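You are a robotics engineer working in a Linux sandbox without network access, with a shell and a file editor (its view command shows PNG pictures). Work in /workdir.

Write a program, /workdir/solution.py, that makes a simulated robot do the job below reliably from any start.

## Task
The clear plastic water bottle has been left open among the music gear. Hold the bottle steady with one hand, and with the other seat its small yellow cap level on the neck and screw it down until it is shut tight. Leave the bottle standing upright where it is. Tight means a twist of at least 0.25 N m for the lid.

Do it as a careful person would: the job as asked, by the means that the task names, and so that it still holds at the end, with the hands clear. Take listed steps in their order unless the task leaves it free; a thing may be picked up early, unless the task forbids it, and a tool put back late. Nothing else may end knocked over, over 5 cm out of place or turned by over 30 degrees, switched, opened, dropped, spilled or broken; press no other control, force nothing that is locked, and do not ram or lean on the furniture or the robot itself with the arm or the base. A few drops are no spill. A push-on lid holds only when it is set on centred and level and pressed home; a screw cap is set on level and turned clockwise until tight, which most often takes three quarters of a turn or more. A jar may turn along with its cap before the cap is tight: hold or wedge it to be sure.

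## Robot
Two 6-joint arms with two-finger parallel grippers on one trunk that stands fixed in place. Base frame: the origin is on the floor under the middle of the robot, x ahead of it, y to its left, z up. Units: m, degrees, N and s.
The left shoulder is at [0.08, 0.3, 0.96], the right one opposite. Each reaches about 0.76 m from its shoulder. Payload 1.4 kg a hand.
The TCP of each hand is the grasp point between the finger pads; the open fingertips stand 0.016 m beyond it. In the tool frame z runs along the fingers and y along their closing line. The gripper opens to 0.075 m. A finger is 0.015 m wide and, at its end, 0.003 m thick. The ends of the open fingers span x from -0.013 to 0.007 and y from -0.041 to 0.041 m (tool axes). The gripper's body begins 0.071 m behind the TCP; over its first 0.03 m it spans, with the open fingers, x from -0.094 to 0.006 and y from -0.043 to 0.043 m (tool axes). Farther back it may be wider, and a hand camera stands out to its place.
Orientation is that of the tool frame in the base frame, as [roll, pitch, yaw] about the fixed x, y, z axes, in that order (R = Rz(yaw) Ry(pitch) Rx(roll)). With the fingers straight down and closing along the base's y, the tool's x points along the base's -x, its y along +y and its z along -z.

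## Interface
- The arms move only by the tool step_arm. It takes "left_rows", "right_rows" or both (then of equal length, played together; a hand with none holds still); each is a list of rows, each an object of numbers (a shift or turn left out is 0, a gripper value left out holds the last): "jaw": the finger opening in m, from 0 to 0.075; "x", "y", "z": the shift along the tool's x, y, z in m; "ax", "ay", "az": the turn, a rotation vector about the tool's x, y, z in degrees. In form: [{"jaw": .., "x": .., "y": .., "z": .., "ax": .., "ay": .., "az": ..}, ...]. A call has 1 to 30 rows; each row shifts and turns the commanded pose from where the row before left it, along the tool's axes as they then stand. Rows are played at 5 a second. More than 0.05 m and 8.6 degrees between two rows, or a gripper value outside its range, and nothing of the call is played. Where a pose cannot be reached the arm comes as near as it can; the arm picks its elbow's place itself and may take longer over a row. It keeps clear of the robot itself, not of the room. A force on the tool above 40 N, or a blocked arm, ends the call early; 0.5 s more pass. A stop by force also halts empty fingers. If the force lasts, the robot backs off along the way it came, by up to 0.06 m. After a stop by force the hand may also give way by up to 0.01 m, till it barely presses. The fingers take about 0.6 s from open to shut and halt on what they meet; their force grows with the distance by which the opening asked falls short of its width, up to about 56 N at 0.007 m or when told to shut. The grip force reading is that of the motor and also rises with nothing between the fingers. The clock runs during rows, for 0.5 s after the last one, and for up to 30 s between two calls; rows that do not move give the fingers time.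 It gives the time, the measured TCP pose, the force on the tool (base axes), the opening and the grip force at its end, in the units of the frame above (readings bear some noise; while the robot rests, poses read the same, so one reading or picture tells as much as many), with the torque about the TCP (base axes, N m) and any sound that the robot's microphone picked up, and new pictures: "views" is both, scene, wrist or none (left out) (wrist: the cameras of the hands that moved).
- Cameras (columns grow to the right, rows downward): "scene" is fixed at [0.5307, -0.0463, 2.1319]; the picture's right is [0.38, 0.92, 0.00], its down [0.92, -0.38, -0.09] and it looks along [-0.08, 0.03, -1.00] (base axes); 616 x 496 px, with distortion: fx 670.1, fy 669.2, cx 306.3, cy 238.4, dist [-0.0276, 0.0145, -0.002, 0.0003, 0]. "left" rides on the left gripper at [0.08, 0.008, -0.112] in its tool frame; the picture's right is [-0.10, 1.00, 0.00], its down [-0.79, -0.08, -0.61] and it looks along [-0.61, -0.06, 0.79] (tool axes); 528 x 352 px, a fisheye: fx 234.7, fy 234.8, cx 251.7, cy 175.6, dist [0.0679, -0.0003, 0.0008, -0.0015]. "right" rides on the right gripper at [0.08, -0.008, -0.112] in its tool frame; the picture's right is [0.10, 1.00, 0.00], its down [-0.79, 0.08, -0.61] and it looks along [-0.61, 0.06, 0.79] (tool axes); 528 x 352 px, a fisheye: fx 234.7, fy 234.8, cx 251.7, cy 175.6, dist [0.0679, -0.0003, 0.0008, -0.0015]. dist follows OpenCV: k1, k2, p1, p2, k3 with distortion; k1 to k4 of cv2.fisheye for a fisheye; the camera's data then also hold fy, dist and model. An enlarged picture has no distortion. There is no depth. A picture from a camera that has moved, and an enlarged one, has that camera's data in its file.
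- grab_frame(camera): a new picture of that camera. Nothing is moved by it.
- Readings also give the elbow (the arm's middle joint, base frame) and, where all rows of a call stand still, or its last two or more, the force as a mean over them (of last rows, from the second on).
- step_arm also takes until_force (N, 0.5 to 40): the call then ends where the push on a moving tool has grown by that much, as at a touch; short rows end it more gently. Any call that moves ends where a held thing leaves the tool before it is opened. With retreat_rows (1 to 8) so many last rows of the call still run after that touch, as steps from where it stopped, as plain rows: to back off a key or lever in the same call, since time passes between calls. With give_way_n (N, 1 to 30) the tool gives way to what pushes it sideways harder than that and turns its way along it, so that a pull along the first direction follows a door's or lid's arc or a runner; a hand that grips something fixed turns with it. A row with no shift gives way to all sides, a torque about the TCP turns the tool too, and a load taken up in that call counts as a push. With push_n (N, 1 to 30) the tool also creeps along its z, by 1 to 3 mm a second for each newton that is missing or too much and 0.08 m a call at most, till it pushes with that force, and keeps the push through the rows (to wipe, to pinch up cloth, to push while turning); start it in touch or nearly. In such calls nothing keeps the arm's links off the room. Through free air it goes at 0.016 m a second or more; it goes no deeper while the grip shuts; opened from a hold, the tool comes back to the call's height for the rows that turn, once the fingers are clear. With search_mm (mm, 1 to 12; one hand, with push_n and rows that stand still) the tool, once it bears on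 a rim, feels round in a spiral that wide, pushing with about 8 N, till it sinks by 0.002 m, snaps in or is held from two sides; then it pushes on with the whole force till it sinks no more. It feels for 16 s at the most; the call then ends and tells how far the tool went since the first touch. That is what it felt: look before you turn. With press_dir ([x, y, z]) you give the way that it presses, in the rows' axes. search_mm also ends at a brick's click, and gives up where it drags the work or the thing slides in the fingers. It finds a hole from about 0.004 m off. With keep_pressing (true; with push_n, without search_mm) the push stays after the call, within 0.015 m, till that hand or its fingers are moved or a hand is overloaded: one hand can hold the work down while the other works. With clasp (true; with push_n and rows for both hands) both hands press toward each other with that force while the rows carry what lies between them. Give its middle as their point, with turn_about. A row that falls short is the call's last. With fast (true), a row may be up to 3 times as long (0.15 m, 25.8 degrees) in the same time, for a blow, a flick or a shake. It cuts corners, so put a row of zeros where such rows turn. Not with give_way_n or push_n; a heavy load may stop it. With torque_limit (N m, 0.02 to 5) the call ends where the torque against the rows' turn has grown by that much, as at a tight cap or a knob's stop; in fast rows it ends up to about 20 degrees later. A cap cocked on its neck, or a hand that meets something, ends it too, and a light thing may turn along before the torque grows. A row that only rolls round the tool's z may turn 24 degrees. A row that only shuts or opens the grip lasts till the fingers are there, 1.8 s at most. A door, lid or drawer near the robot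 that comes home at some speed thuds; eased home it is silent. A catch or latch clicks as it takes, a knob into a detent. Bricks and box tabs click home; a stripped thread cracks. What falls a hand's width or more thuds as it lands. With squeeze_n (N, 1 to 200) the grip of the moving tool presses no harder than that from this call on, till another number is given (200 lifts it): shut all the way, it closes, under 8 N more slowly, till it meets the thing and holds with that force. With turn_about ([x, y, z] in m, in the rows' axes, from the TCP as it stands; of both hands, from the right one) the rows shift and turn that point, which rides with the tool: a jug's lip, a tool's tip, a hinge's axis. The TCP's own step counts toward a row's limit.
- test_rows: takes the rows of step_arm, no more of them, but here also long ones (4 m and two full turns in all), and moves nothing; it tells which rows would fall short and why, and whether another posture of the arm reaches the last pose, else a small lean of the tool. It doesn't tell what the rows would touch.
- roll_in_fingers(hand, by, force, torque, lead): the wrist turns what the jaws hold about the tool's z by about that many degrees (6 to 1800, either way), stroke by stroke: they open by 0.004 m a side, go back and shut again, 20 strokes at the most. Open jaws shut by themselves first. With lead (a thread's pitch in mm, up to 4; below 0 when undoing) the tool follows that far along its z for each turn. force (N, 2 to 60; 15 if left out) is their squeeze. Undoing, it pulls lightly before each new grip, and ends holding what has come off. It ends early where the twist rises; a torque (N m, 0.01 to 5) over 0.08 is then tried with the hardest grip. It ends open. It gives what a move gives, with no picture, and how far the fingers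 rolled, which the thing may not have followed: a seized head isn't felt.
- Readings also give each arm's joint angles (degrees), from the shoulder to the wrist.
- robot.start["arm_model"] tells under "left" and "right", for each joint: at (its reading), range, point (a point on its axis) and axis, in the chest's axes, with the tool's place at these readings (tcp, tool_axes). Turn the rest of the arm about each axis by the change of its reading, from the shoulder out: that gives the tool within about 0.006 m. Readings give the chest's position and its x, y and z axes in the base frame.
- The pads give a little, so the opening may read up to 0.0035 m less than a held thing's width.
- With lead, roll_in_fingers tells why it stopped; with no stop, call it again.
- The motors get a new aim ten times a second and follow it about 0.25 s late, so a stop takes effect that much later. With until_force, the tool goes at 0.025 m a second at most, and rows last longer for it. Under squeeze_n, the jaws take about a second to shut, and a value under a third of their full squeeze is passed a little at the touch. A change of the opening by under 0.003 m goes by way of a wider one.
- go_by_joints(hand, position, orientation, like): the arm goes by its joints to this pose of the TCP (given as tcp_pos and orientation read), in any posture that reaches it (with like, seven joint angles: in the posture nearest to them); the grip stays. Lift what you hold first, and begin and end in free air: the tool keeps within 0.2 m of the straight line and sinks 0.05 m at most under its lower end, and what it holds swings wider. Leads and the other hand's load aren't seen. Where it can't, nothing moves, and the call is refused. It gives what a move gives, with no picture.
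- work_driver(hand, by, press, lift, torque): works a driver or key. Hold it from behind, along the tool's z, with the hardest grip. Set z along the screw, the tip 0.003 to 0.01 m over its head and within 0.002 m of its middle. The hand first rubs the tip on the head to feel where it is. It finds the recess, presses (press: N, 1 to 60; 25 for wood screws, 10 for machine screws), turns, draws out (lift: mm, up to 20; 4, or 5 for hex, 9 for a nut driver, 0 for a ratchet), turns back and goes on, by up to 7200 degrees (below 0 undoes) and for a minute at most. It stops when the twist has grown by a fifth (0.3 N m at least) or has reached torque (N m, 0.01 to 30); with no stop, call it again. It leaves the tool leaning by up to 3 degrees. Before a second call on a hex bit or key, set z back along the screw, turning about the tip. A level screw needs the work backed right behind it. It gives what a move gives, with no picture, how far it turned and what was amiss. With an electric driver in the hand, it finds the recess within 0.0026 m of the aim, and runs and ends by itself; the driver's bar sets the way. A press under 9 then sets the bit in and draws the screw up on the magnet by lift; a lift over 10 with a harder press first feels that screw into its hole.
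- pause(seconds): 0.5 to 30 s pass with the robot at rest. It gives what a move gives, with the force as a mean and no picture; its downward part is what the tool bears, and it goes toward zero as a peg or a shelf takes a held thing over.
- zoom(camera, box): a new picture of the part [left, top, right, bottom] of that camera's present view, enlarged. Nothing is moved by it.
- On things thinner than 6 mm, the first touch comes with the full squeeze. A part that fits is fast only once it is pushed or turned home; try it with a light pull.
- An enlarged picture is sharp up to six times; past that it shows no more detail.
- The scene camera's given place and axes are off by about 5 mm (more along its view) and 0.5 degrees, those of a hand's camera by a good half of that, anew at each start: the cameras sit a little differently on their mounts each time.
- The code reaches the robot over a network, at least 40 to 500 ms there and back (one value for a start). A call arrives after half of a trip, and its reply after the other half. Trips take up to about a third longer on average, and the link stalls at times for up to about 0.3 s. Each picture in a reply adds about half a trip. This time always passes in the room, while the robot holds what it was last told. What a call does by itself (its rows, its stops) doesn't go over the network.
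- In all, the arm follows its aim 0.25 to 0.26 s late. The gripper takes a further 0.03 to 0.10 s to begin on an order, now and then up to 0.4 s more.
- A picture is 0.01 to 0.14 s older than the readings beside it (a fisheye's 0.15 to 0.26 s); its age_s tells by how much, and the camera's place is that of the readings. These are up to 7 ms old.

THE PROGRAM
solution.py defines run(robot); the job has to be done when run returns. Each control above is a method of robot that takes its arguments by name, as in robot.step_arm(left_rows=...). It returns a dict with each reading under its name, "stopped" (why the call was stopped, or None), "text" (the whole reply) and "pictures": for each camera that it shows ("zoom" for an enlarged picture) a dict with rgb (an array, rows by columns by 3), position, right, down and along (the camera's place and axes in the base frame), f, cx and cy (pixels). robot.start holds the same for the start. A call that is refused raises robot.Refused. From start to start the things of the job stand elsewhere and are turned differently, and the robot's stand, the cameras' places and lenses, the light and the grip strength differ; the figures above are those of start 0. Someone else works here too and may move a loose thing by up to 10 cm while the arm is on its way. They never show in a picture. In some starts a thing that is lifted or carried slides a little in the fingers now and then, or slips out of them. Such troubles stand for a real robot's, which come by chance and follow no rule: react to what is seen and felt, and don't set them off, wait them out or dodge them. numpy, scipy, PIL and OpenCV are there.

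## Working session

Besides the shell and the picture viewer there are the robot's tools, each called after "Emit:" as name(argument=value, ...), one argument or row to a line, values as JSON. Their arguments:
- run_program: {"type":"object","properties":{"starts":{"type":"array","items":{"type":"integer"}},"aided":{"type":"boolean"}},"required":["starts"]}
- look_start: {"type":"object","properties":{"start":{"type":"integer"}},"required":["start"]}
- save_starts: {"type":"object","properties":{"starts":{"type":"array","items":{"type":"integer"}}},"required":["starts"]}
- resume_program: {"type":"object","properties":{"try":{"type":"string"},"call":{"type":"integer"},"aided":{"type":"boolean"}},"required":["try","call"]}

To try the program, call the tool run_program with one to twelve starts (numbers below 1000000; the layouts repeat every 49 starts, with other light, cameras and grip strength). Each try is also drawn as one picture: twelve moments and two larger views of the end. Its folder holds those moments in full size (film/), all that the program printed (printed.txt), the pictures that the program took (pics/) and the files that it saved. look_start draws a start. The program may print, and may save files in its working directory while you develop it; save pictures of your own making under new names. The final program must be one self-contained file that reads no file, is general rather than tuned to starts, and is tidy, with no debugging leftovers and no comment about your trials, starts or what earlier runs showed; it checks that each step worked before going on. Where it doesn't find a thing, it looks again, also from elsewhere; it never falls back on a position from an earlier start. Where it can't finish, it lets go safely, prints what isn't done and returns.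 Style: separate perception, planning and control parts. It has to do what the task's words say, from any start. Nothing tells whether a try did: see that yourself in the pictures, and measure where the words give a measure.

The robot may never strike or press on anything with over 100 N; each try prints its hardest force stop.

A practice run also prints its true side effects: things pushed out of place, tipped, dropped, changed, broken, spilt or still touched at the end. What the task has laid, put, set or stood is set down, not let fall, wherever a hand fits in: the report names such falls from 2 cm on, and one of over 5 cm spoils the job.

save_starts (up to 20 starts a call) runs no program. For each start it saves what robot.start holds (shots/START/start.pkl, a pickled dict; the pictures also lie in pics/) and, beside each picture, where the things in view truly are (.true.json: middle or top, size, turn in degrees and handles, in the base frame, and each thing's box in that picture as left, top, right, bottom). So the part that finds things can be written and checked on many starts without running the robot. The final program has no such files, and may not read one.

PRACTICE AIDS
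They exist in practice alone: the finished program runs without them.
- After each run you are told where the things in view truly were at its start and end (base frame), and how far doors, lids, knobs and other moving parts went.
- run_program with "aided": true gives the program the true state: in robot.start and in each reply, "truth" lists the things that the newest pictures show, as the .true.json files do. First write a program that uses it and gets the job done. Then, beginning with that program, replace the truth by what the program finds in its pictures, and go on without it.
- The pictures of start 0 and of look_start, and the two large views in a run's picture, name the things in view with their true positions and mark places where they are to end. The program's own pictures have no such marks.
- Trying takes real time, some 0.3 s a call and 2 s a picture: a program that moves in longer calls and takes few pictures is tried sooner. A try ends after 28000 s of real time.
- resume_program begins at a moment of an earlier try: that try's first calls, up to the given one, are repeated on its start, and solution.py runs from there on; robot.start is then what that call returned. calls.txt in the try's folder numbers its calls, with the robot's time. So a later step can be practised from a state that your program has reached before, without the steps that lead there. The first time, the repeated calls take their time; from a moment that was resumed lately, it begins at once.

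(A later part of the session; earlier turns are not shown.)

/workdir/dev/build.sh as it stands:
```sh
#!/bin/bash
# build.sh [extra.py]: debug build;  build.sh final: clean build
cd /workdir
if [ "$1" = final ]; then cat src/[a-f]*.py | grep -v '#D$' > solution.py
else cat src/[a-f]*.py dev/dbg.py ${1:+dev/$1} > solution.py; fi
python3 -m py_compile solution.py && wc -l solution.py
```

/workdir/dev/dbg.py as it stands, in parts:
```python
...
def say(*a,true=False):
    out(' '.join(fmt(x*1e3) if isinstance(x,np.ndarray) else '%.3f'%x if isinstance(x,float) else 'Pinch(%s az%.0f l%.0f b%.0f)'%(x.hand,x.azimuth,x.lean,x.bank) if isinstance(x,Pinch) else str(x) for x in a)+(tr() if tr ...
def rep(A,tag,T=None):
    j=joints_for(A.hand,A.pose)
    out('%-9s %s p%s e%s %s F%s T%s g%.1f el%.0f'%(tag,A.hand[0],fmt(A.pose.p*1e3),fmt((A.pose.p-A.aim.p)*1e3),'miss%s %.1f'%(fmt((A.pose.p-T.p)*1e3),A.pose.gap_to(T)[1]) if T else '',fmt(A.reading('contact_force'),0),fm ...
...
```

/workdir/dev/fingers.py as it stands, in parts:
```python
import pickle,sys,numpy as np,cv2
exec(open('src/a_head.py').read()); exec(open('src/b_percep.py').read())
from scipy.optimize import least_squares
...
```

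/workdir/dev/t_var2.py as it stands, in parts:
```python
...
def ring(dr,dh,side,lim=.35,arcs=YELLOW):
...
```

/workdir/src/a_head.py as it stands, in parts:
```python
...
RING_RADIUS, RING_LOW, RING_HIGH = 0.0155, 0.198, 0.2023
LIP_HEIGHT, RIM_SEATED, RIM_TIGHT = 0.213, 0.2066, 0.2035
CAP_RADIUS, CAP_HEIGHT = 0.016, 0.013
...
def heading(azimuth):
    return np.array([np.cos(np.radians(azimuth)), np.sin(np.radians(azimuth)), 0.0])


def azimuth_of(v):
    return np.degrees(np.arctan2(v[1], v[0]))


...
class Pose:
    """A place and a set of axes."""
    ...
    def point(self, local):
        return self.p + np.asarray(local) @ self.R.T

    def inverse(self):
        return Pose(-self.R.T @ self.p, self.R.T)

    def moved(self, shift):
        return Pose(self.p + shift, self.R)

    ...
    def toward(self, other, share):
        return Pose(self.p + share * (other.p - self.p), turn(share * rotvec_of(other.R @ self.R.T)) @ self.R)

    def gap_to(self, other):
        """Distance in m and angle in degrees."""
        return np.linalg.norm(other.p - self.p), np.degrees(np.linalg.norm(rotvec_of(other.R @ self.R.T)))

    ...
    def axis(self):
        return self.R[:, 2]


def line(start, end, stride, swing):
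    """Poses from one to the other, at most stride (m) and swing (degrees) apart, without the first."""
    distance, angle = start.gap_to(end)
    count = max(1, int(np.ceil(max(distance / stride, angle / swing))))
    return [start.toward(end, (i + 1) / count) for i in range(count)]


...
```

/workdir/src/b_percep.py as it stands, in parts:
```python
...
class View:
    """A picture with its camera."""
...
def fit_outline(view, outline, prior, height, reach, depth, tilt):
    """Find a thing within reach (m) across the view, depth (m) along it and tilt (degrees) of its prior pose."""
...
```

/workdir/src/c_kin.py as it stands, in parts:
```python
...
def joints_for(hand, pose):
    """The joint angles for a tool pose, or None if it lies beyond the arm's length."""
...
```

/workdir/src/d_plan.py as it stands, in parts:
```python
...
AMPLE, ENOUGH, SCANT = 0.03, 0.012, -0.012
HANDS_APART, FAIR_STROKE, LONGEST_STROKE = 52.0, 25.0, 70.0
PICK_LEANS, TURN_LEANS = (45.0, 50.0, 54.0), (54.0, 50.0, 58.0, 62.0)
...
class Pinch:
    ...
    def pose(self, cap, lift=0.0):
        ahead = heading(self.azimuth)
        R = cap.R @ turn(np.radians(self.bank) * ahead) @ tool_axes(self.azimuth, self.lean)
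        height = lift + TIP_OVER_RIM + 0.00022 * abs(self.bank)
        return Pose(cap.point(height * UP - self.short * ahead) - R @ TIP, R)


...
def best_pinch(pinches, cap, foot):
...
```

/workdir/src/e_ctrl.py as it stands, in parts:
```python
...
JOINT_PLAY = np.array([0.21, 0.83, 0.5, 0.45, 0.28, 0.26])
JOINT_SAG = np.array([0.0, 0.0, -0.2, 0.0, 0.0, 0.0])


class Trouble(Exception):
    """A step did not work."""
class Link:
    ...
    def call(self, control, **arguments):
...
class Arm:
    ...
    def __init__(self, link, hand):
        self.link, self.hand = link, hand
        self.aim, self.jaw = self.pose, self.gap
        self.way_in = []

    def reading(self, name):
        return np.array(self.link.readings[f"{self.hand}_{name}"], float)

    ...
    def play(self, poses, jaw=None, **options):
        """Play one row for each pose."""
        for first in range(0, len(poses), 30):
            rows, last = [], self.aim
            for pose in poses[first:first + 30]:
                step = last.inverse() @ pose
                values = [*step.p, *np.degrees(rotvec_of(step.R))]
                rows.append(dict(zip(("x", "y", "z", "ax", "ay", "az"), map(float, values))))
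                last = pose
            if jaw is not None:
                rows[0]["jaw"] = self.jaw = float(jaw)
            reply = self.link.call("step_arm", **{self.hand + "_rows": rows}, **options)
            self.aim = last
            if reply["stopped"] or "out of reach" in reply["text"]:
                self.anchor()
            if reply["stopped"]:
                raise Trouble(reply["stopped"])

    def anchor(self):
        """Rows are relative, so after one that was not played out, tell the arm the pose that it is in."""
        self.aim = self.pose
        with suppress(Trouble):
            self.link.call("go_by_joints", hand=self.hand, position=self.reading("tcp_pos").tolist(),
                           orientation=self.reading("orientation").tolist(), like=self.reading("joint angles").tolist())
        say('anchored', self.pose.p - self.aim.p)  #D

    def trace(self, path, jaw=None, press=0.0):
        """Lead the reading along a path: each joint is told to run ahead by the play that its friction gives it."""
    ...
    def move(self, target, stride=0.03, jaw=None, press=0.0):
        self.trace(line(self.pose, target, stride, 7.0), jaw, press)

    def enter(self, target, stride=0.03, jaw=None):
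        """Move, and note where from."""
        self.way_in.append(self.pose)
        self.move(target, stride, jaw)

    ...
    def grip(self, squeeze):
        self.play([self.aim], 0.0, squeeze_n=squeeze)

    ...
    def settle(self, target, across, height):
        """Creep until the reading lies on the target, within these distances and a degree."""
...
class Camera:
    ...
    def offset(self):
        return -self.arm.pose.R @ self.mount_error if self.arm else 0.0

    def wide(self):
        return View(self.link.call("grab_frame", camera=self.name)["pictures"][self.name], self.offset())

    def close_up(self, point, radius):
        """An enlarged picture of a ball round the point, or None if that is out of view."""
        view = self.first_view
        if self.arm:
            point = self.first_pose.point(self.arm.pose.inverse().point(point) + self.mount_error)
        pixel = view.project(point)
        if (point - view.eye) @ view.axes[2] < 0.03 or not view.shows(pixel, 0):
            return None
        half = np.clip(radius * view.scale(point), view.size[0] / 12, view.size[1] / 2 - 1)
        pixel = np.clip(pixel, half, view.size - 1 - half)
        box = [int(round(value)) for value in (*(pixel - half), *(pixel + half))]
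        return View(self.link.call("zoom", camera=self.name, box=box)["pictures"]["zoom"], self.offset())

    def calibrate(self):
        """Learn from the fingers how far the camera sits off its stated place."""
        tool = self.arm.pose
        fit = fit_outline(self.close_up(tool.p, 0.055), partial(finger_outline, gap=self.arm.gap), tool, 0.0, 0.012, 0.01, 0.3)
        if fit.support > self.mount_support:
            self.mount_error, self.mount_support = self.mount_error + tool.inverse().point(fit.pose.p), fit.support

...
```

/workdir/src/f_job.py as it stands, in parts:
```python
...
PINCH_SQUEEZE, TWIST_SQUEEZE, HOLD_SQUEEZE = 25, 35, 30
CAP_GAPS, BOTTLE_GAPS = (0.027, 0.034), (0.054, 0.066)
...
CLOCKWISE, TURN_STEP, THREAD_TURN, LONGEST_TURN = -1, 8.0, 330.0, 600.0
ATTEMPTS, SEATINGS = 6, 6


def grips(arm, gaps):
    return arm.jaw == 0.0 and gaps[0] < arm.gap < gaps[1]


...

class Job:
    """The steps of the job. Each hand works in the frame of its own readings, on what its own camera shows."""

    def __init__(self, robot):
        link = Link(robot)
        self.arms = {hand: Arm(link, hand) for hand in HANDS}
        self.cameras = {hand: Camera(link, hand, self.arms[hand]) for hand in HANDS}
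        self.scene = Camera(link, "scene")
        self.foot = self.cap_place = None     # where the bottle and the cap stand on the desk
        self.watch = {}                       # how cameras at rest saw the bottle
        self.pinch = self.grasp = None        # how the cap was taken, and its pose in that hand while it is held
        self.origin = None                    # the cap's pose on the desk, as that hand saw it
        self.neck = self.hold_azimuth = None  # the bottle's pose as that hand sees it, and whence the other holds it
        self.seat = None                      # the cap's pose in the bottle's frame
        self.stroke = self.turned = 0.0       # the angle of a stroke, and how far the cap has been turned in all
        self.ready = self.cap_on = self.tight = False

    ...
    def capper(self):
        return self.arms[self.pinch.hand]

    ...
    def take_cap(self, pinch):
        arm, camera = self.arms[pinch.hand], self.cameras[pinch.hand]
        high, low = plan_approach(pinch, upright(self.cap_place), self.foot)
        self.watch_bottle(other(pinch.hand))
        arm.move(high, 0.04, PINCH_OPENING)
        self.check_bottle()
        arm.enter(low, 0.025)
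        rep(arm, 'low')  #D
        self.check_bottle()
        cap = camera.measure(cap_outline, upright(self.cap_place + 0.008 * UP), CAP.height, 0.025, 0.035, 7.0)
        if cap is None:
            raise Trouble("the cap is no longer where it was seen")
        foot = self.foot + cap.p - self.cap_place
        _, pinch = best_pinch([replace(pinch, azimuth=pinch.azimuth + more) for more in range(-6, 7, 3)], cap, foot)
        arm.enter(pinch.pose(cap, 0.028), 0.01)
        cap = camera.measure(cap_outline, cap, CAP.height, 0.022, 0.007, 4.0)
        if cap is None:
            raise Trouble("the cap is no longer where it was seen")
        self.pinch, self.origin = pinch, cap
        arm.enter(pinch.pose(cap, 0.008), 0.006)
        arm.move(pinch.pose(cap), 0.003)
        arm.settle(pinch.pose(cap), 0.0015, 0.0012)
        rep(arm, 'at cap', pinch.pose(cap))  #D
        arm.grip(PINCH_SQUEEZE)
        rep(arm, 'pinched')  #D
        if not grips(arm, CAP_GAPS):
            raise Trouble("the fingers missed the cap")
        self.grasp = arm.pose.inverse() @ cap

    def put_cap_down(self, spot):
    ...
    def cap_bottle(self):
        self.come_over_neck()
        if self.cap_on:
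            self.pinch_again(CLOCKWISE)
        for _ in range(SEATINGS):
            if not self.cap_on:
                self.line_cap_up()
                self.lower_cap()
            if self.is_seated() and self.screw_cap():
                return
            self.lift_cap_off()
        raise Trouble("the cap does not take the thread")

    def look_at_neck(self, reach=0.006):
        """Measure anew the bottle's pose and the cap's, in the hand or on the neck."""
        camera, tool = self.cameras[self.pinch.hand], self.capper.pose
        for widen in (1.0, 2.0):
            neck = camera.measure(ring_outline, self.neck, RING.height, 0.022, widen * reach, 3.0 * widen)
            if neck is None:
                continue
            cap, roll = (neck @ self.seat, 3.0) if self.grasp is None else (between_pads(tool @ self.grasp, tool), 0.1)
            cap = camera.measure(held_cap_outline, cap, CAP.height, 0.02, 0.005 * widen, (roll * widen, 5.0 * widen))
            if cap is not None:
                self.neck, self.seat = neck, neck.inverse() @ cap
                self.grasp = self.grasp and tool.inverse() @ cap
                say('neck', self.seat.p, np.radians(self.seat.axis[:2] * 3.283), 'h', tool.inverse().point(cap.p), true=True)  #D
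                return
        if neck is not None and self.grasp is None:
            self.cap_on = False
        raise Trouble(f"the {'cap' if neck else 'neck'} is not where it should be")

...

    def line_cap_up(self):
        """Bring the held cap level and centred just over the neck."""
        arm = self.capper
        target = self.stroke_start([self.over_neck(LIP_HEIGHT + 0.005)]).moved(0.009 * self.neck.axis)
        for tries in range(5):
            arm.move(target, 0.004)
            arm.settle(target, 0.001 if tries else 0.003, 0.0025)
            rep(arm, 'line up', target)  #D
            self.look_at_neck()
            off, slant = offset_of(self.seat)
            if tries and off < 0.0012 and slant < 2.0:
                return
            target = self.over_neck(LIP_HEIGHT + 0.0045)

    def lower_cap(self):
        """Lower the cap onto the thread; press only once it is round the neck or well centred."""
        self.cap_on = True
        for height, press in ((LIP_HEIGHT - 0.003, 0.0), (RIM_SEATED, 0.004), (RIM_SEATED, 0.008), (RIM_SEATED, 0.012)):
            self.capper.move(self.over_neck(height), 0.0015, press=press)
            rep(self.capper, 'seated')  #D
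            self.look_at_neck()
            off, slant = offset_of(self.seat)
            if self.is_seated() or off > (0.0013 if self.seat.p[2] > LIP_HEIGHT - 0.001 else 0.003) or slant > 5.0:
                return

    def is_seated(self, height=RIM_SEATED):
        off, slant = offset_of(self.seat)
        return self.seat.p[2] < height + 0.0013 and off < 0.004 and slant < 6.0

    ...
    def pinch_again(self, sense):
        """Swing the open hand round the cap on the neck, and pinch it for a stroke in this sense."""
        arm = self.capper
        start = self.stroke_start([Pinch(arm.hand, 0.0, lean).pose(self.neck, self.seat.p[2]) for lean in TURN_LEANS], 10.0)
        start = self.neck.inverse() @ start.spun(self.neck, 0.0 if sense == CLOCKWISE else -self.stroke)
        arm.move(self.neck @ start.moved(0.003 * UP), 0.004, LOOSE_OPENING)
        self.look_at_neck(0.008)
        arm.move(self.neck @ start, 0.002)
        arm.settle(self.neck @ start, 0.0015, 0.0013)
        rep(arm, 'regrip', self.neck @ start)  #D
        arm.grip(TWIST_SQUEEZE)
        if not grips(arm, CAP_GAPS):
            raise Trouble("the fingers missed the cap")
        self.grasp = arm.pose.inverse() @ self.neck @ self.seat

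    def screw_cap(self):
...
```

```bash
cd /workdir && python3 - <<'E'
import re
def sub(f,a,b):
    s=open(f).read(); assert s.count(a)==1,(f,a,s.count(a)); open(f,'w').write(s.replace(a,b))
f='src/d_plan.py'
sub(f,"HANDS_APART, FAIR_STROKE, LONGEST_STROKE = 52.0,","HANDS_APART, FAIR_STROKE, LONGEST_STROKE = 62.0,")
f='src/e_ctrl.py'
sub(f,"""        self.way_in = []

    def reading""","""        self.way_in = []
        self.at_rest = True

    def reading""")
sub(f,"""            self.aim = last
""","""            self.aim, self.at_rest = last, False
""")
sub(f,"""    def anchor(self):
        \"\"\"Rows are relative, so after one that was not played out, tell the arm the pose that it is in.\"\"\"
        self.aim = self.pose
""","""    def rest(self):
        \"\"\"Wait until the arm has stopped swinging.\"\"\"
        for _ in range(6):
            if not self.at_rest:
                before = self.pose
                self.link.call("pause", seconds=0.5)
                self.at_rest = self.pose.gap_to(before)[0] < 0.0005
                say('rest', self.pose.p - before.p)  #D

    def anchor(self):
        \"\"\"Rows are relative, so after one that was not played out, tell the arm the pose that it is in.\"\"\"
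        self.rest()
        self.aim, self.at_rest = self.pose, False
""")
sub(f,"""        self.trace(line(self.pose, target, stride, 7.0), jaw, press)
""","""        \"\"\"Go straight by this stride, or by a shorter one where the elbow is near its stretch and would have to race.\"\"\"
        path = [self.pose, *line(self.pose, target, stride / 4, 2.0)]
        bends = [0.0 if joints is None else joints[2] for joints in (joints_for(self.hand, pose) for pose in path)]
        efforts = [max(distance / stride, angle / 7.0, abs(bend) / (ELBOW_PACE * stride))
                   for (distance, angle), bend in zip(map(Pose.gap_to, path, path[1:]), np.diff(bends))]
        run = np.append(0.0, np.cumsum(efforts))
        shares = np.interp(np.linspace(0.0, run[-1], int(run[-1]) + 2)[1:], run, np.linspace(0.0, 1.0, len(run)))
        self.trace([path[0].toward(target, share) for share in shares], jaw, press)
""")
sub(f,"""JOINT_SAG = np.array([0.0, 0.0, -0.2, 0.0, 0.0, 0.0])
""","""JOINT_SAG = np.array([0.0, 0.0, -0.2, 0.0, 0.0, 0.0])
# The most that the elbow may turn, in degrees, for each metre of a row's stride.
ELBOW_PACE = 250.0
""")
sub(f,"""    def wide(self):
        return View(self.link.call("grab_frame", camera=self.name)["pictures"][self.name], self.offset())
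""","""    def hold_still(self):
        \"\"\"A picture is older than the readings that give the camera's place, so it may not be taken on the move.\"\"\"
        if self.arm:
            self.arm.rest()

    def wide(self):
        self.hold_still()
        return View(self.link.call("grab_frame", camera=self.name)["pictures"][self.name], self.offset())
""")
sub(f,"""        view = self.first_view
        if self.arm:""","""        self.hold_still()
        view = self.first_view
        if self.arm:""")
sub(f,"""        tool = self.arm.pose
        fit = fit_outline(self.close_up(tool.p""","""        self.hold_still()
        tool = self.arm.pose
        fit = fit_outline(self.close_up(tool.p""")
f='src/f_job.py'
sub(f,"""        _, pinch = best_pinch([replace(pinch, azimuth=pinch.azimuth + more) for more in range(-6, 7, 3)], cap, foot)
        arm.enter(pinch.pose(cap, 0.028), 0.01)
""","""        worth, pinch = best_pinch([replace(pinch, azimuth=pinch.azimuth + more) for more in range(-12, 13, 2)], cap, foot)
        say('replan', worth, pinch)  #D
        arm.enter(pinch.pose(cap, 0.028), 0.01)
""")
sub(f,"""        arm.move(pinch.pose(cap), 0.003)
        arm.settle(pinch.pose(cap), 0.0015, 0.0012)
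        rep(arm, 'at cap', pinch.pose(cap))  #D
        arm.grip(PINCH_SQUEEZE)
        rep(arm, 'pinched')  #D
        if not grips(arm, CAP_GAPS):
            raise Trouble("the fingers missed the cap")
        self.grasp = arm.pose.inverse() @ cap
""","""        self.close_on(cap, pinch.pose(cap), PINCH_SQUEEZE)

    def close_on(self, cap, tool, squeeze):
        \"\"\"Go the last bit to this tool pose and pinch the cap.\"\"\"
        arm = self.capper
        arm.move(tool, 0.0025)
        arm.settle(tool, 0.0015, 0.0012)
        rep(arm, 'at cap', tool)  #D
        if arm.pose.gap_to(tool)[0] > 0.004:
            raise Trouble("the hand does not get to the cap")
        arm.grip(squeeze)
        rep(arm, 'pinched')  #D
        if not grips(arm, CAP_GAPS):
            raise Trouble("the fingers missed the cap")
        self.grasp = arm.pose.inverse() @ cap
""")
sub(f,"""        arm.move(self.neck @ start, 0.002)
        arm.settle(self.neck @ start, 0.0015, 0.0013)
        rep(arm, 'regrip', self.neck @ start)  #D
        arm.grip(TWIST_SQUEEZE)
        if not grips(arm, CAP_GAPS):
            raise Trouble("the fingers missed the cap")
        self.grasp = arm.pose.inverse() @ self.neck @ self.seat
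""","""        self.close_on(self.neck @ self.seat, self.neck @ start, TWIST_SQUEEZE)
""")
sub(f,"""        for _ in range(SEATINGS):
            if not self.cap_on:""","""        for self.depth_trial in DEPTH_TRIALS:
            if not self.cap_on:""")
sub(f,"""ATTEMPTS, SEATINGS = 6, 6
""","""# The neck's distance from the camera is the least sure measure, so each new seating takes it for a little more or less.
DEPTH_TRIALS = (0.0, 0.0015, -0.0015, 0.003, -0.003, 0.0)
ATTEMPTS = 6
""")
sub(f,"""        self.stroke = self.turned = 0.0 ""","""        self.depth_trial = 0.0
        self.stroke = self.turned = 0.0 """)
sub(f,"""        camera, tool = self.cameras[self.pinch.hand], self.capper.pose
        for widen""","""        self.capper.rest()
        camera, tool = self.cameras[self.pinch.hand], self.capper.pose
        for widen""")
sub(f,"""                self.neck, self.seat = neck, neck.inverse() @ cap
                self.grasp = self.grasp and tool.inverse() @ cap
                say('neck', self.seat.p, np.radians(self.seat.axis[:2] * 3.283), 'h', tool.inverse().point(cap.p), true=True)  #D
                return
""","""                seat = neck.inverse() @ cap  #D
                say('neck', seat.p, np.radians(seat.axis[:2] * 3.283), 'h', tool.inverse().point(cap.p), true=True)  #D
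                self.neck = centred(neck.moved(self.depth_trial * heading(azimuth_of(tool.axis))), cap)
                self.seat, self.grasp = self.neck.inverse() @ cap, self.grasp and tool.inverse() @ cap
                return
""")
sub(f,"""class Job:""","""def centred(bottle, cap):
    \"\"\"The bottle's pose, moved under the cap if that is round the neck: the cap shows better than the ring.\"\"\"
    x, y, rim = bottle.inverse().point(cap.p)
    return bottle.moved(bottle.R @ [x, y, 0.0]) if rim < ROUND_NECK and np.hypot(x, y) < 0.01 else bottle


class Job:""")
sub(f,"""        \"\"\"Lower the cap onto the thread; press only once it is round the neck or well centred.\"\"\"""","""        \"\"\"Lower the cap onto the thread and press by degrees; give up if it tips or stays on the lip.\"\"\"""")
sub(f,"""(RIM_SEATED, 0.004), (RIM_SEATED, 0.008)""","""(RIM_SEATED, 0.003), (RIM_SEATED, 0.008)""")
sub(f,"""            if self.is_seated() or off > (0.0013 if self.seat.p[2] > LIP_HEIGHT - 0.001 else 0.003) or slant > 5.0:""","""            if self.is_seated() or slant > 5.0 or off > 0.0035 or (press and self.seat.p[2] > ROUND_NECK):""")
sub('src/a_head.py',"LIP_HEIGHT, RIM_SEATED, RIM_TIGHT = 0.213, 0.2066, 0.2035","LIP_HEIGHT, ROUND_NECK, RIM_SEATED, RIM_TIGHT = 0.213, 0.211, 0.2066, 0.2035")
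E
grep -h 'regrip\|at cap' runs/02[35]_*/trace.txt | sed 's/.*miss\[\([^]]*\)\].*/\1/' | awk '{printf "%.1f ", sqrt($1*$1+$2*$2+$3*$3)}'; echo; grep -h ' neck ' runs/02[235]_*/trace.txt | sed 's/.* neck \[[^ ]* [^ ]* \([^]]*\)\].*/\1/' | awk '$1>207.5 && $1<215' | sort -n | tr '\n' ' '
```

```text
0.5 1.4 1.7 0.2 0.4 0.9 0.6 1.4 1.5 0.9 3.4 1.2 1.6 0.9 1.5 1.4 1.1 0.9 1.9 0.3 1.0 0.6 1.3 1.2 1.0 1.7 0.7 0.9 1.5 1.8 1.3 1.2 0.9 0.8 1.4 1.2 0.7 1.0 6.0 45.1 
209.3 209.4 209.4 209.5 210.3 210.3 210.6 210.9 211.0 211.5 211.9 212.2 212.4 212.5 212.7 213.1 213.1 213.3 213.3 213.3 213.4 213.4 213.4 213.4 213.4 213.4 213.5 213.5 213.5 213.5 213.5 213.5 213.8 213.8 213.8 213.8 213.9 213.9 213.9 213.9 214.0 214.0 214.0 214.1 214.1 214.4 214.9 214.9 214.9 
```

```bash
cd /workdir && python3 - <<'E'
def sub(f,a,b,n=1):
    s=open(f).read(); assert s.count(a)==n,(f,a,s.count(a)); open(f,'w').write(s.replace(a,b))
f='src/f_job.py'
sub(f,"""        for self.depth_trial in DEPTH_TRIALS:
            if not self.cap_on:
                self.line_cap_up()
                self.lower_cap()
""","""        for farther in DEPTH_TRIALS:
            if not self.cap_on:
                self.line_cap_up(farther)
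                self.lower_cap(farther)
""")
sub(f,"        self.depth_trial = 0.0\n","")
sub(f,"def look_at_neck(self, reach=0.006):","def look_at_neck(self, reach=0.006, farther=0.0):")
sub(f,"self.depth_trial * heading","farther * heading")
sub(f,"def line_cap_up(self):","def line_cap_up(self, farther):")
sub(f,"def lower_cap(self):","def lower_cap(self, farther):")
sub(f,"""#D
            self.look_at_neck()
            off, slant""","""#D
            self.look_at_neck(farther=farther)
            off, slant""",2)
E
grep -h ' sight ' runs/02[235]_*/trace.txt | awk '{print $4=="scene"?"scene":"hand", $5, $6}' | sort -k1,2 -k3n | awk '{k=$1" "$2; a[k]=a[k]" "$3} END{for(k in a) print k, substr(a[k],1,260)}'; dev/build.sh
```

```text
scene cap_outline  0.800 0.867 0.867 0.917 0.917 0.917 0.917 0.917 0.917 0.917 0.925 0.925 0.925 0.925 0.925 0.925 0.931 0.933 0.933 0.933 0.933 0.933 0.941 0.950 0.950 0.958 0.958 0.958 0.958 0.958 0.958 0.967 0.967 0.967 0.983 0.983
scene ring_outline  0.104 0.119 0.152 0.235 0.260 0.330 0.346 0.354 0.356 0.357 0.361 0.364 0.370 0.388 0.389 0.442 0.442 0.446 0.487 0.523 0.524 0.571 0.600 0.602 0.624 0.625 0.667 0.675 0.679 0.682 0.683 0.688 0.688 0.705 0.705 0.705 0.705 0.705 0.714 0.714 0.714 0.714 0.714 0
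hand label_outline  0.041 0.043 0.049 0.141 0.163 0.605 0.610 0.652 0.662 0.663 0.672 0.676 0.677 0.681 0.685 0.686 0.687 0.689 0.702 0.708 0.710 0.713 0.714 0.715 0.715 0.715 0.719 0.724 0.731 0.734 0.735 0.735 0.735 0.736 0.738 0.741 0.743 0.743 0.744 0.745 0.749 0.758 0.763 0
1451 solution.py
```

Emit:
run_program(
  starts=[30,29,79,1000],
  aided=true,
)

```text
start 30: the program ran to its end; ended at 293 s after 238 calls; force stops 1, the hardest at 40 N; side effects: none; picture: runs/026_start30/film.png
truly, at the start (base frame, m): water bottle middle [0.473, 0.083, 0.856], turned -101.0 degrees; tape record key middle [0.514, 0.412, 0.793], slid to -0.0 (shut 0.0, open 0.002); tape play key middle [0.537, 0.39, 0.793], slid to -0.0 (shut 0.0, open 0.002); tape rewind key middle [0.559, 0.367, 0.793], slid to -0.0 (shut 0.0, open 0.002); tape stop key middle [0.582, 0.344, 0.793], slid to -0.0 (shut 0.0, open 0.002); cassette middle [0.424, 0.509, 0.756], turned -37.0 degrees; tape recorder lid middle [0.606, 0.436, 0.807], turned to -0.0 degrees (shut 0.0, open 100.0); tape recorder middle [0.622, 0.453, 0.778], turned -45.0 degrees; cassette middle [0.491, 0.576, 0.756], turned -46.0 degrees; velvet record brush middle [0.7, 0.233, 0.763], turned -35.0 degrees; sponge middle [0.301, 0.612, 0.766]; marker pen middle [0.732, 0.371, 0.759], turned 40.0 degrees; cassette middle [0.559, 0.643, 0.756], turned -55.0 degrees; top desk drawers desk drawer middle [0.495, 0.255, 0.504], slid to 0.0 (shut 0.0, open 0.385); rechargeable battery middle [0.34, 0.681, 0.757], turned -5.0 degrees; lid middle [0.686, 0.021, 0.756], turned -45.0 degrees
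truly, at the end (base frame, m): water bottle middle [0.473, 0.083, 0.856], turned -101.0 degrees; tape record key middle [0.514, 0.412, 0.793], slid to -0.0 (shut 0.0, open 0.002); tape play key middle [0.537, 0.39, 0.793], slid to -0.0 (shut 0.0, open 0.002); tape rewind key middle [0.559, 0.367, 0.793], slid to -0.0 (shut 0.0, open 0.002); tape stop key middle [0.582, 0.344, 0.793], slid to -0.0 (shut 0.0, open 0.002); tape recorder lid middle [0.606, 0.436, 0.807], turned to -0.0 degrees (shut 0.0, open 100.0); cassette middle [0.424, 0.509, 0.756], turned -37.0 degrees
truly, parts that move: tape record key slides from 0 (shut) to 2 (open) mm: -0 at the start, -0 to -0 on the way, -0 at the end; tape play key slides from 0 (shut) to 2 (open) mm: -0 at the start, -0 to -0 on the way, -0 at the end; tape rewind key slides from 0 (shut) to 2 (open) mm: -0 at the start, -0 to -0 on the way, -0 at the end; tape stop key slides from 0 (shut) to 2 (open) mm: -0 at the start, -0 to -0 on the way, -0 at the end; tape recorder lid turns from 0 (shut) to 100 (open) degrees: -0 at the start, -0 to -0 on the way, -0 at the end; top desk drawers desk drawer slides from 0 (shut) to 385 (open) mm: 0 at the start, 0 to 0 on the way, 0 at the end; platter turns from 0 (shut) to 360 (open) degrees: -0 at the start, -0 to -0 on the way, -0 at the end; record player start key slides from 0 (shut) to 2 (open) mm: -0 at the start, -0 to -0 on the way, -0 at the end
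Setback: the fingers missed the cap.
Setback: stopped in row 17 (left hand): the arm was blocked; the commanded pose is now the measured one.
Setback: the fingers missed the cap.
Setback: the hand does not get to the cap.
Setback: stopped in row 17 (left hand): the arm was blocked; the commanded pose is now the measured one.
Setback: the hand does not get to the cap.
Setback: stopped in row 1 (left hand): the force on the tool passed its limit at 40 N (the readings are from after the stop); the commanded pose is now the measured one.
Not done: the cap is not screwed on tight.
The bottle stands free.
calls 238 clock 292.5

start 29: the program ran to its end; ended at 232 s after 180 calls; force stops 0; side effects: none; picture: runs/026_start29/film.png
truly, at the start (base frame, m): water bottle middle [0.429, -0.043, 0.856], turned 175.0 degrees; tape record key middle [0.443, 0.342, 0.793], slid to -0.0 (shut 0.0, open 0.002); tape play key middle [0.466, 0.319, 0.793], slid to -0.0 (shut 0.0, open 0.002); tape rewind key middle [0.489, 0.296, 0.793], slid to -0.0 (shut 0.0, open 0.002); tape stop key middle [0.511, 0.274, 0.793], slid to -0.0 (shut 0.0, open 0.002); tape recorder lid middle [0.535, 0.365, 0.807], turned to -0.0 degrees (shut 0.0, open 100.0); cassette middle [0.354, 0.438, 0.756], turned -37.0 degrees; tape recorder middle [0.552, 0.382, 0.778], turned -45.0 degrees; cassette middle [0.421, 0.506, 0.756], turned -46.0 degrees; marker pen middle [0.661, 0.301, 0.759], turned 40.0 degrees; velvet record brush middle [0.629, 0.163, 0.763], turned -35.0 degrees; cassette middle [0.488, 0.573, 0.756], turned -55.0 degrees; sponge middle [0.23, 0.541, 0.766]; lid middle [0.615, -0.049, 0.756], turned -45.0 degrees; rechargeable battery middle [0.269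, 0.61, 0.757], turned -5.0 degrees; rechargeable battery middle [0.289, 0.656, 0.757], turned -35.0 degrees
truly, at the end (base frame, m): water bottle middle [0.431, -0.043, 0.856], turned 173.0 degrees; lid middle [0.431, -0.043, 0.96], turned 72.0 degrees; tape record key middle [0.443, 0.342, 0.793], slid to -0.0 (shut 0.0, open 0.002); tape play key middle [0.466, 0.319, 0.793], slid to -0.0 (shut 0.0, open 0.002); tape rewind key middle [0.489, 0.296, 0.793], slid to -0.0 (shut 0.0, open 0.002); tape stop key middle [0.511, 0.274, 0.793], slid to -0.0 (shut 0.0, open 0.002); tape recorder lid middle [0.535, 0.365, 0.807], turned to -0.0 degrees (shut 0.0, open 100.0); cassette middle [0.354, 0.438, 0.756], turned -37.0 degrees; tape recorder middle [0.552, 0.382, 0.778], turned -45.0 degrees; cassette middle [0.421, 0.506, 0.756], turned -46.0 degrees; velvet record brush middle [0.629, 0.163, 0.763], turned -35.0 degrees; sponge middle [0.23, 0.541, 0.766]; marker pen middle [0.661, 0.301, 0.759], turned 40.0 degrees
truly, parts that move: tape record key slides from 0 (shut) to 2 (open) mm: -0 at the start, -0 to -0 on the way, -0 at the end; tape play key slides from 0 (shut) to 2 (open) mm: -0 at the start, -0 to -0 on the way, -0 at the end; tape rewind key slides from 0 (shut) to 2 (open) mm: -0 at the start, -0 to -0 on the way, -0 at the end; tape stop key slides from 0 (shut) to 2 (open) mm: -0 at the start, -0 to -0 on the way, -0 at the end; tape recorder lid turns from 0 (shut) to 100 (open) degrees: -0 at the start, -0 to -0 on the way, -0 at the end; speed switch slides from 0 (shut) to 30 (open) mm: 0 at the start, 0 to 0 on the way, 0 at the end; platter turns from 0 (shut) to 360 (open) degrees: -0 at the start, -0 to -0 on the way, -0 at the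 end; record player start key slides from 0 (shut) to 2 (open) mm: -0 at the start, -0 to -0 on the way, -0 at the end
The cap is screwed on tight.
The bottle stands free.
calls 180 clock 231.8

start 79: the program ran to its end; ended at 122 s after 109 calls; force stops 0; side effects: none; picture: runs/026_start79/film.png
truly, at the start (base frame, m): water bottle middle [0.473, 0.083, 0.856], turned -101.0 degrees; tape record key middle [0.514, 0.412, 0.793], slid to -0.0 (shut 0.0, open 0.002); tape play key middle [0.537, 0.39, 0.793], slid to -0.0 (shut 0.0, open 0.002); tape rewind key middle [0.559, 0.367, 0.793], slid to -0.0 (shut 0.0, open 0.002); tape stop key middle [0.582, 0.344, 0.793], slid to -0.0 (shut 0.0, open 0.002); cassette middle [0.424, 0.509, 0.756], turned -37.0 degrees; tape recorder lid middle [0.606, 0.436, 0.807], turned to -0.0 degrees (shut 0.0, open 100.0); tape recorder middle [0.622, 0.453, 0.778], turned -45.0 degrees; cassette middle [0.491, 0.576, 0.756], turned -46.0 degrees; velvet record brush middle [0.7, 0.233, 0.763], turned -35.0 degrees; sponge middle [0.301, 0.612, 0.766]; marker pen middle [0.732, 0.371, 0.759], turned 40.0 degrees; top desk drawers desk drawer middle [0.495, 0.255, 0.504], slid to 0.0 (shut 0.0, open 0.385); cassette middle [0.559, 0.643, 0.756], turned -55.0 degrees; rechargeable battery middle [0.34, 0.681, 0.757], turned -5.0 degrees; lid middle [0.686, 0.021, 0.756], turned -45.0 degrees
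truly, at the end (base frame, m): water bottle middle [0.473, 0.083, 0.856], turned -101.0 degrees; tape record key middle [0.514, 0.412, 0.793], slid to -0.0 (shut 0.0, open 0.002); tape play key middle [0.537, 0.39, 0.793], slid to -0.0 (shut 0.0, open 0.002); tape rewind key middle [0.559, 0.367, 0.793], slid to -0.0 (shut 0.0, open 0.002); tape stop key middle [0.582, 0.344, 0.793], slid to -0.0 (shut 0.0, open 0.002); tape recorder lid middle [0.606, 0.436, 0.807], turned to -0.0 degrees (shut 0.0, open 100.0); cassette middle [0.424, 0.509, 0.756], turned -37.0 degrees
truly, parts that move: tape record key slides from 0 (shut) to 2 (open) mm: -0 at the start, -0 to -0 on the way, -0 at the end; tape play key slides from 0 (shut) to 2 (open) mm: -0 at the start, -0 to -0 on the way, -0 at the end; tape rewind key slides from 0 (shut) to 2 (open) mm: -0 at the start, -0 to -0 on the way, -0 at the end; tape stop key slides from 0 (shut) to 2 (open) mm: -0 at the start, -0 to -0 on the way, -0 at the end; tape recorder lid turns from 0 (shut) to 100 (open) degrees: -0 at the start, -0 to -0 on the way, -0 at the end; top desk drawers desk drawer slides from 0 (shut) to 385 (open) mm: 0 at the start, 0 to 0 on the way, 0 at the end; platter turns from 0 (shut) to 360 (open) degrees: -0 at the start, -0 to -0 on the way, -0 at the end; record player start key slides from 0 (shut) to 2 (open) mm: -0 at the start, -0 to -0 on the way, -0 at the end
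Setback: the fingers missed the cap.
Setback: no hand can get at the cap.
Setback: no hand can get at the cap.
Setback: no hand can get at the cap.
Setback: no hand can get at the cap.
Setback: no hand can get at the cap.
Not done: the cap is not screwed on tight.
The bottle stands free.
calls 109 clock 121.3

start 1000: the program ran to its end; ended at 301 s after 246 calls; force stops 4, the hardest at 40 N; side effects: none; picture: runs/026_start1000/film.png
truly, at the start (base frame, m): water bottle middle [0.582, -0.117, 0.856], turned 126.0 degrees; tape record key middle [0.479, 0.306, 0.793], slid to -0.0 (shut 0.0, open 0.002); tape play key middle [0.501, 0.284, 0.793], slid to -0.0 (shut 0.0, open 0.002); tape rewind key middle [0.524, 0.261, 0.793], slid to -0.0 (shut 0.0, open 0.002); cassette middle [0.389, 0.403, 0.756], turned -37.0 degrees; tape stop key middle [0.547, 0.238, 0.793], slid to -0.0 (shut 0.0, open 0.002); tape recorder lid middle [0.57, 0.33, 0.807], turned to -0.0 degrees (shut 0.0, open 100.0); cassette middle [0.456, 0.47, 0.756], turned -46.0 degrees; tape recorder middle [0.587, 0.346, 0.778], turned -45.0 degrees; sponge middle [0.265, 0.506, 0.766]; cassette middle [0.523, 0.537, 0.756], turned -55.0 degrees; rechargeable battery middle [0.304, 0.575, 0.757], turned -5.0 degrees; marker pen middle [0.696, 0.265, 0.759], turned 40.0 degrees; velvet record brush middle [0.665, 0.127, 0.763], turned -35.0 degrees; rechargeable battery middle [0.324, 0.621, 0.757], turned -35.0 degrees; lid middle [0.651, -0.085, 0.756], turned -45.0 degrees
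truly, at the end (base frame, m): water bottle middle [0.582, -0.117, 0.856], turned 126.0 degrees; tape record key middle [0.479, 0.306, 0.793], slid to -0.0 (shut 0.0, open 0.002); tape play key middle [0.501, 0.284, 0.793], slid to -0.0 (shut 0.0, open 0.002); tape rewind key middle [0.524, 0.261, 0.793], slid to -0.0 (shut 0.0, open 0.002); tape stop key middle [0.547, 0.238, 0.793], slid to -0.0 (shut 0.0, open 0.002); tape recorder lid middle [0.57, 0.33, 0.807], turned to -0.0 degrees (shut 0.0, open 100.0); cassette middle [0.389, 0.403, 0.756], turned -37.0 degrees; tape recorder middle [0.587, 0.346, 0.778], turned -45.0 degrees; cassette middle [0.456, 0.47, 0.756], turned -46.0 degrees; sponge middle [0.265, 0.506, 0.766]; velvet record brush middle [0.665, 0.127, 0.763], turned -35.0 degrees
truly, parts that move: tape record key slides from 0 (shut) to 2 (open) mm: -0 at the start, -0 to -0 on the way, -0 at the end; tape play key slides from 0 (shut) to 2 (open) mm: -0 at the start, -0 to -0 on the way, -0 at the end; tape rewind key slides from 0 (shut) to 2 (open) mm: -0 at the start, -0 to -0 on the way, -0 at the end; tape stop key slides from 0 (shut) to 2 (open) mm: -0 at the start, -0 to -0 on the way, -0 at the end; tape recorder lid turns from 0 (shut) to 100 (open) degrees: -0 at the start, -0 to -0 on the way, -0 at the end; speed switch slides from 0 (shut) to 30 (open) mm: 0 at the start, 0 to 0 on the way, 0 at the end; platter turns from 0 (shut) to 360 (open) degrees: -0 at the start, -0 to -0 on the way, -0 at the end; record player volume knob turns from -140 (shut) to 140 (open) degrees: -140 at the start, -140 to -140 on the way, -140 at the end
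Setback: the hand does not get to the cap.
Setback: stopped in row 7 (left hand): the force on the tool passed its limit at 40 N (the readings are from after the stop); the commanded pose is now the measured one.
Setback: stopped in row 6 (left hand): the force on the tool passed its limit at 40 N (the readings are from after the stop); the commanded pose is now the measured one.
Setback: the hand does not get to the cap.
Setback: stopped in row 2 (left hand): the force on the tool passed its limit at 40 N (the readings are from after the stop); the commanded pose is now the measured one.
Setback: stopped in row 14 (left hand): the force on the tool passed its limit at 40 N (the readings are from after the stop); the commanded pose is now the measured one.
Not done: the cap is not screwed on tight.
The bottle stands free.
calls 246 clock 301.0
```

```bash
cd /workdir; for s in 79 30 1000; do echo "=== $s"; grep -v '  turn\|sight' runs/026_start$s/trace.txt | cut -c1-170 | head -48; done
```

```text
=== 79
  3   5.7 rest [0.0 0.0 -0.1]
  4   5.7 calibrated left 0.977 [5.0 -1.7 0.3]
  8  14.7 rest [-0.1 0.0 0.0]
  9  14.7 calibrated right 0.984 [0.8 0.6 5.6]
 12  18.0 survey cap [693.1 25.7 750.0] | w[473 83 856] y-101 t0 l[686 21 756] y-45 t0
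 14  18.0 survey bottle [477.2 86.8 750.0] | w[473 83 856] y-101 t0 l[686 21 756] y-45 t0
 14  18.0 plan 0.005 Pinch(left az-43 l54 b0)
 16  22.0 rest [0.0 -0.1 0.1]
 18  23.8 rest [0.1 -0.1 0.1]
 19  23.8 shift Pinch(left az-33 l54 b-12) [684.1 59.5 750.0]
 24  33.1 low       l p[684.6 57.4 821.0] e[-1.7 1.0 4.7]  F[-5 1 1] T[0.04 0.06 -0.06] g44.1 el34
 26  35.0 rest [0.0 -0.1 0.0]
 27  35.0 fit cap_outline 0.663 [687.8 23.9 737.1] [-5.4 -1.7 -20.9] [4.6 -0.6]
 27  35.0 replan 0.007 Pinch(left az-27 l54 b-12)
 29  40.6 rest [0.0 0.0 -0.1]
 30  40.6 fit cap_outline 0.801 [691.3 25.0 736.9] [3.5 1.1 -0.3] [5.7 -0.4]
 32  45.3 at cap    l p[682.8 33.6 756.7] e[1.6 -2.9 9.6] miss[-0.1 -0.1 -0.9] 0.0 F[-5 1 2] T[0.06 0.03 0.04] g44.1 el20
 33  48.2 TRUTH lid [0.686, 0.021, 0.756] -> [0.724, -0.009, 0.756] tilt 0
 33  48.2 pinched   l p[683.9 34.7 753.8] e[2.7 -1.8 6.7]  F[1 0 0] T[0.01 -0.04 -0.01] g0.0 el19
 33  48.2 PRINT Setback: the fingers missed the cap.
 45  65.2 survey cap [731.4 -4.5 750.0] | w[473 83 856] y-101 t0 l[724 -9 756] y102 t0
 47  65.2 survey bottle [477.2 86.8 750.0] | w[473 83 856] y-101 t0 l[724 -9 756] y102 t0
 47  65.2 plan -0.050 Pinch(left az-24 l54 b0)
 49  69.3 rest [0.0 0.1 -0.1]
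 51  71.1 rest [0.0 0.0 0.0]
 52  71.1 shift None None
 52  71.1 PRINT Setback: no hand can get at the cap.
 58  76.5 survey cap [731.3 -4.5 750.0] | w[473 83 856] y-101 t0 l[724 -9 756] y102 t0
 60  76.5 survey bottle [477.2 86.8 750.0] | w[473 83 856] y-101 t0 l[724 -9 756] y102 t0
 60  76.5 plan -0.050 Pinch(left az-24 l54 b0)
 62  80.4 rest [0.1 0.0 0.2]
 64  82.2 rest [0.0 0.0 0.1]
 65  82.2 shift None None
 65  82.2 PRINT Setback: no hand can get at the cap.
 71  87.5 survey cap [731.2 -4.5 750.0] | w[473 83 856] y-101 t0 l[724 -9 756] y102 t0
 73  87.5 survey bottle [477.2 86.8 750.0] | w[473 83 856] y-101 t0 l[724 -9 756] y102 t0
 73  87.5 plan -0.050 Pinch(left az-24 l54 b0)
 75  91.5 rest [0.0 0.1 0.0]
 77  93.5 rest [0.0 0.0 0.0]
 78  93.5 shift None None
 78  93.5 PRINT Setback: no hand can get at the cap.
 84  99.0 survey cap [731.4 -4.5 750.0] | w[473 83 856] y-101 t0 l[724 -9 756] y102 t0
 86  99.0 survey bottle [477.2 86.8 750.0] | w[473 83 856] y-101 t0 l[724 -9 756] y102 t0
 86  99.0 plan -0.050 Pinch(left az-24 l54 b0)
 88 103.0 rest [-0.2 0.0 -0.2]
 90 104.8 rest [0.0 0.0 -0.1]
 91 104.8 shift None None
 91 104.8 PRINT Setback: no hand can get at the cap.
=== 30
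  3   5.2 rest [-0.1 0.0 -0.1]
  4   5.2 calibrated left 1.000 [-4.9 0.8 1.5]
  8  13.2 rest [0.1 0.0 0.0]
  9  13.2 calibrated right 0.968 [-1.0 -0.4 -1.0]
 12  16.0 survey cap [681.5 34.1 750.0] | w[473 83 856] y-101 t0 l[686 21 756] y-45 t0
 15  16.0 survey bottle [470.5 93.7 750.0] | w[473 83 856] y-101 t0 l[686 21 756] y-45 t0
 15  16.0 plan 0.011 Pinch(left az-48 l54 b0)
 17  19.0 rest [0.1 0.0 0.1]
 19  20.4 rest [0.0 0.0 0.1]
 20  20.4 shift Pinch(left az-38 l54 b-12) [690.6 68.0 750.0]
 25  28.4 low       l p[671.5 60.5 820.8] e[0.1 2.9 4.5]  F[-8 4 2] T[0.04 0.10 -0.05] g44.0 el38
 27  29.9 rest [0.0 0.0 0.1]
 28  29.9 fit cap_outline 0.697 [687.3 23.2 736.4] [5.7 -10.9 -21.6] [4.3 -0.0]
 28  29.9 replan 0.009 Pinch(left az-28 l54 b-12)
 30  35.1 rest [0.1 0.0 0.4]
 31  35.1 fit cap_outline 0.902 [692.6 24.6 736.5] [5.4 1.4 0.2] [4.9 -0.1]
 39  45.4 at cap    l p[683.4 33.5 756.6] e[3.5 -0.4 10.6] miss[-0.7 0.0 -0.5] 0.1 F[-5 2 2] T[0.06 -0.03 -0.01] g44.0 el22
 40  48.0 TRUTH lid [0.686, 0.021, 0.756] -> [0.704, 0.01, 0.756] tilt 0
 40  48.0 pinched   l p[683.6 33.7 753.1] e[3.7 -0.2 7.1]  F[-3 1 1] T[-0.02 0.00 -0.01] g0.0 el20
 40  48.0 PRINT Setback: the fingers missed the cap.
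 52  63.3 survey cap [699.4 22.9 750.0] | w[473 83 856] y-101 t0 l[704 10 756] y-34 t0
 55  63.3 survey bottle [470.4 93.7 750.0] | w[473 83 856] y-101 t0 l[704 10 756] y-34 t0
 55  63.3 plan 0.002 Pinch(left az-43 l54 b0)
 57  66.3 rest [0.1 0.0 0.1]
 59  67.6 rest [0.0 0.0 0.0]
 60  67.6 shift Pinch(left az-33 l54 b-12) [699.4 82.9 750.0]
 65  75.4 low       l p[678.7 62.3 817.6] e[-3.1 1.5 1.2]  F[-6 2 1] T[0.05 0.08 -0.04] g43.6 el39
 67  76.9 rest [0.1 -0.1 0.0]
 68  76.9 fit cap_outline 0.709 [705.7 11.7 735.0] [6.3 -11.2 -23.0] [4.4 0.4]
 68  76.9 replan -0.053 Pinch(left az-23 l54 b-12)
 69  83.0 STOPPED stopped in row 17 (left hand): the arm was blocked; the commanded pose is now the measured one
 70  84.1 rest [-5.0 1.6 -12.7]
 71  85.3 rest [0.8 0.1 1.7]
 72  86.4 rest [0.0 -0.1 0.0]
 73  87.3 anchored [7.1 -2.5 20.1]
 73  87.3 PRINT Setback: stopped in row 17 (left hand): the arm was blocked; the commanded pose is now the measured one.
 82 100.2 survey cap [699.4 22.9 750.0] | w[473 83 856] y-101 t0 l[704 10 756] y-34 t0
 85 100.2 survey bottle [470.5 93.7 750.0] | w[473 83 856] y-101 t0 l[704 10 756] y-34 t0
 85 100.2 plan 0.002 Pinch(left az-43 l54 b0)
 87 103.0 rest [0.0 0.1 0.1]
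 89 104.4 rest [0.1 0.0 0.1]
 90 104.4 shift Pinch(left az-33 l54 b-12) [699.4 82.9 750.0]
 95 112.3 low       l p[679.7 63.1 820.4] e[-2.1 2.3 4.0]  F[2 0 1] T[0.02 0.13 -0.04] g43.6 el39
 97 113.8 rest [-0.1 0.1 -0.3]
 98 113.8 fit cap_outline 0.711 [705.4 11.9 734.9] [6.0 -11.0 -23.1] [4.4 0.5]
 98 113.8 replan -0.005 Pinch(left az-21 l54 b-12)
100 120.7 rest [-4.8 1.2 -12.7]
101 121.8 rest [0.1 0.0 0.1]
=== 1000
  3   5.3 rest [-0.1 -0.1 -0.1]
  4   5.3 calibrated left 0.992 [0.9 -0.6 -2.8]
  8  13.4 rest [0.0 0.1 0.0]
  9  13.4 calibrated right 0.985 [1.4 -1.6 1.7]
 12  16.3 survey cap [647.4 -85.7 750.0] | w[582 -117 856] y126 t0 l[651 -85 756] y-45 t0
 15  16.3 survey bottle [579.2 -117.3 750.0] | w[582 -117 856] y126 t0 l[651 -85 756] y-45 t0
 15  16.3 plan -0.013 Pinch(right az-35 l54 b0)
 17  19.5 rest [0.1 0.0 0.1]
 19  20.9 rest [0.1 0.0 0.0]
 20  20.9 shift Pinch(left az-41 l54 b-12) [647.4 -0.7 750.0]
 25  29.1 low       l p[642.6 -36.9 825.6] e[1.5 1.4 9.3]  F[-6 4 1] T[-0.01 -0.04 -0.06] g44.0 el36
 27  30.6 rest [0.0 -0.1 0.1]
 28  30.6 fit cap_outline 0.711 [652.6 -95.0 763.6] [5.2 -9.3 5.6] [11.6 -20.7]
 28  30.6 replan -0.053 Pinch(left az-33 l54 b-12)
 29  36.0 TEXT left hand out of reach, approached as far as the arm can: row 15 (row 15: the arm is stretched; short by 0.005 m and 0.0 degrees)
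 30  37.2 rest [9.7 -5.0 16.2]
 31  38.4 rest [-0.5 0.3 -1.7]
 32  39.5 rest [0.0 0.0 0.0]
 33  40.4 anchored [0.1 0.4 -4.1]
 34  41.6 rest [0.8 -0.5 6.6]
 35  42.7 rest [0.1 0.0 0.0]
 36  42.7 fit cap_outline 0.801 [658.5 -96.6 765.1] [6.0 -1.6 1.4] [16.9 -22.8]
 37  44.3 TEXT left hand out of reach, approached as far as the arm can: row 3 (row 3: the arm is stretched; short by 0.007 m and 2.0 degrees)
 38  45.5 rest [-0.6 0.3 -0.7]
 39  46.7 rest [0.0 -0.1 0.2]
 40  47.6 anchored [0.4 0.0 1.0]
 41  50.6 TEXT left hand out of reach, approached as far as the arm can: row 12 (row 12: the arm is stretched; short by 0.003 m and 1.0 degrees)
 42  51.8 rest [5.8 -2.9 6.7]
 43  53.0 rest [-0.1 -0.1 0.0]
 44  53.9 anchored [3.7 -1.5 10.2]
 44  53.9 at cap    l p[629.3 -48.8 793.9] e[3.7 -1.5 10.2] miss[-26.6 47.3 5.0] 19.8 F[5 -3 -1] T[0.17 0.07 -0.02] g44.0 el5
 44  53.9 PRINT Setback: the hand does not get to the cap.
 54  68.4 survey cap [647.4 -85.6 750.0] | w[582 -117 856] y126 t0 l[651 -85 756] y-45 t0
 57  68.4 survey bottle [579.1 -117.3 750.0] | w[582 -117 856] y126 t0 l[651 -85 756] y-45 t0
 57  68.4 plan -0.013 Pinch(right az-35 l54 b0)
 59  71.4 rest [0.0 0.0 0.1]
 61  72.8 rest [0.0 0.0 -0.1]
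 62  72.8 shift Pinch(left az-41 l54 b-12) [647.4 -0.6 750.0]
 67  80.7 low       l p[643.3 -36.5 821.2] e[2.2 1.7 4.9]  F[-13 5 2] T[-0.02 -0.04 -0.03] g44.0 el35
 69  82.2 rest [0.0 -0.1 0.2]
 70  82.2 fit cap_outline 0.737 [652.0 -94.4 763.8] [4.6 -8.8 5.8] [10.9 -20.2]
 70  82.2 replan -0.053 Pinch(left az-33 l54 b-12)
 71  87.8 TEXT left hand out of reach, approached as far as the arm can: row 15 (row 15: the arm is stretched; short by 0.01 m and 4.0 degrees)
 72  88.9 rest [2.2 -2.2 3.9]
 73  90.1 rest [0.0 -0.1 0.1]
 74  91.0 anchored [-4.3 3.3 -8.0]
 75  92.2 rest [-1.6 0.6 -1.5]
 76  93.3 rest [0.0 -0.1 -0.1]
```

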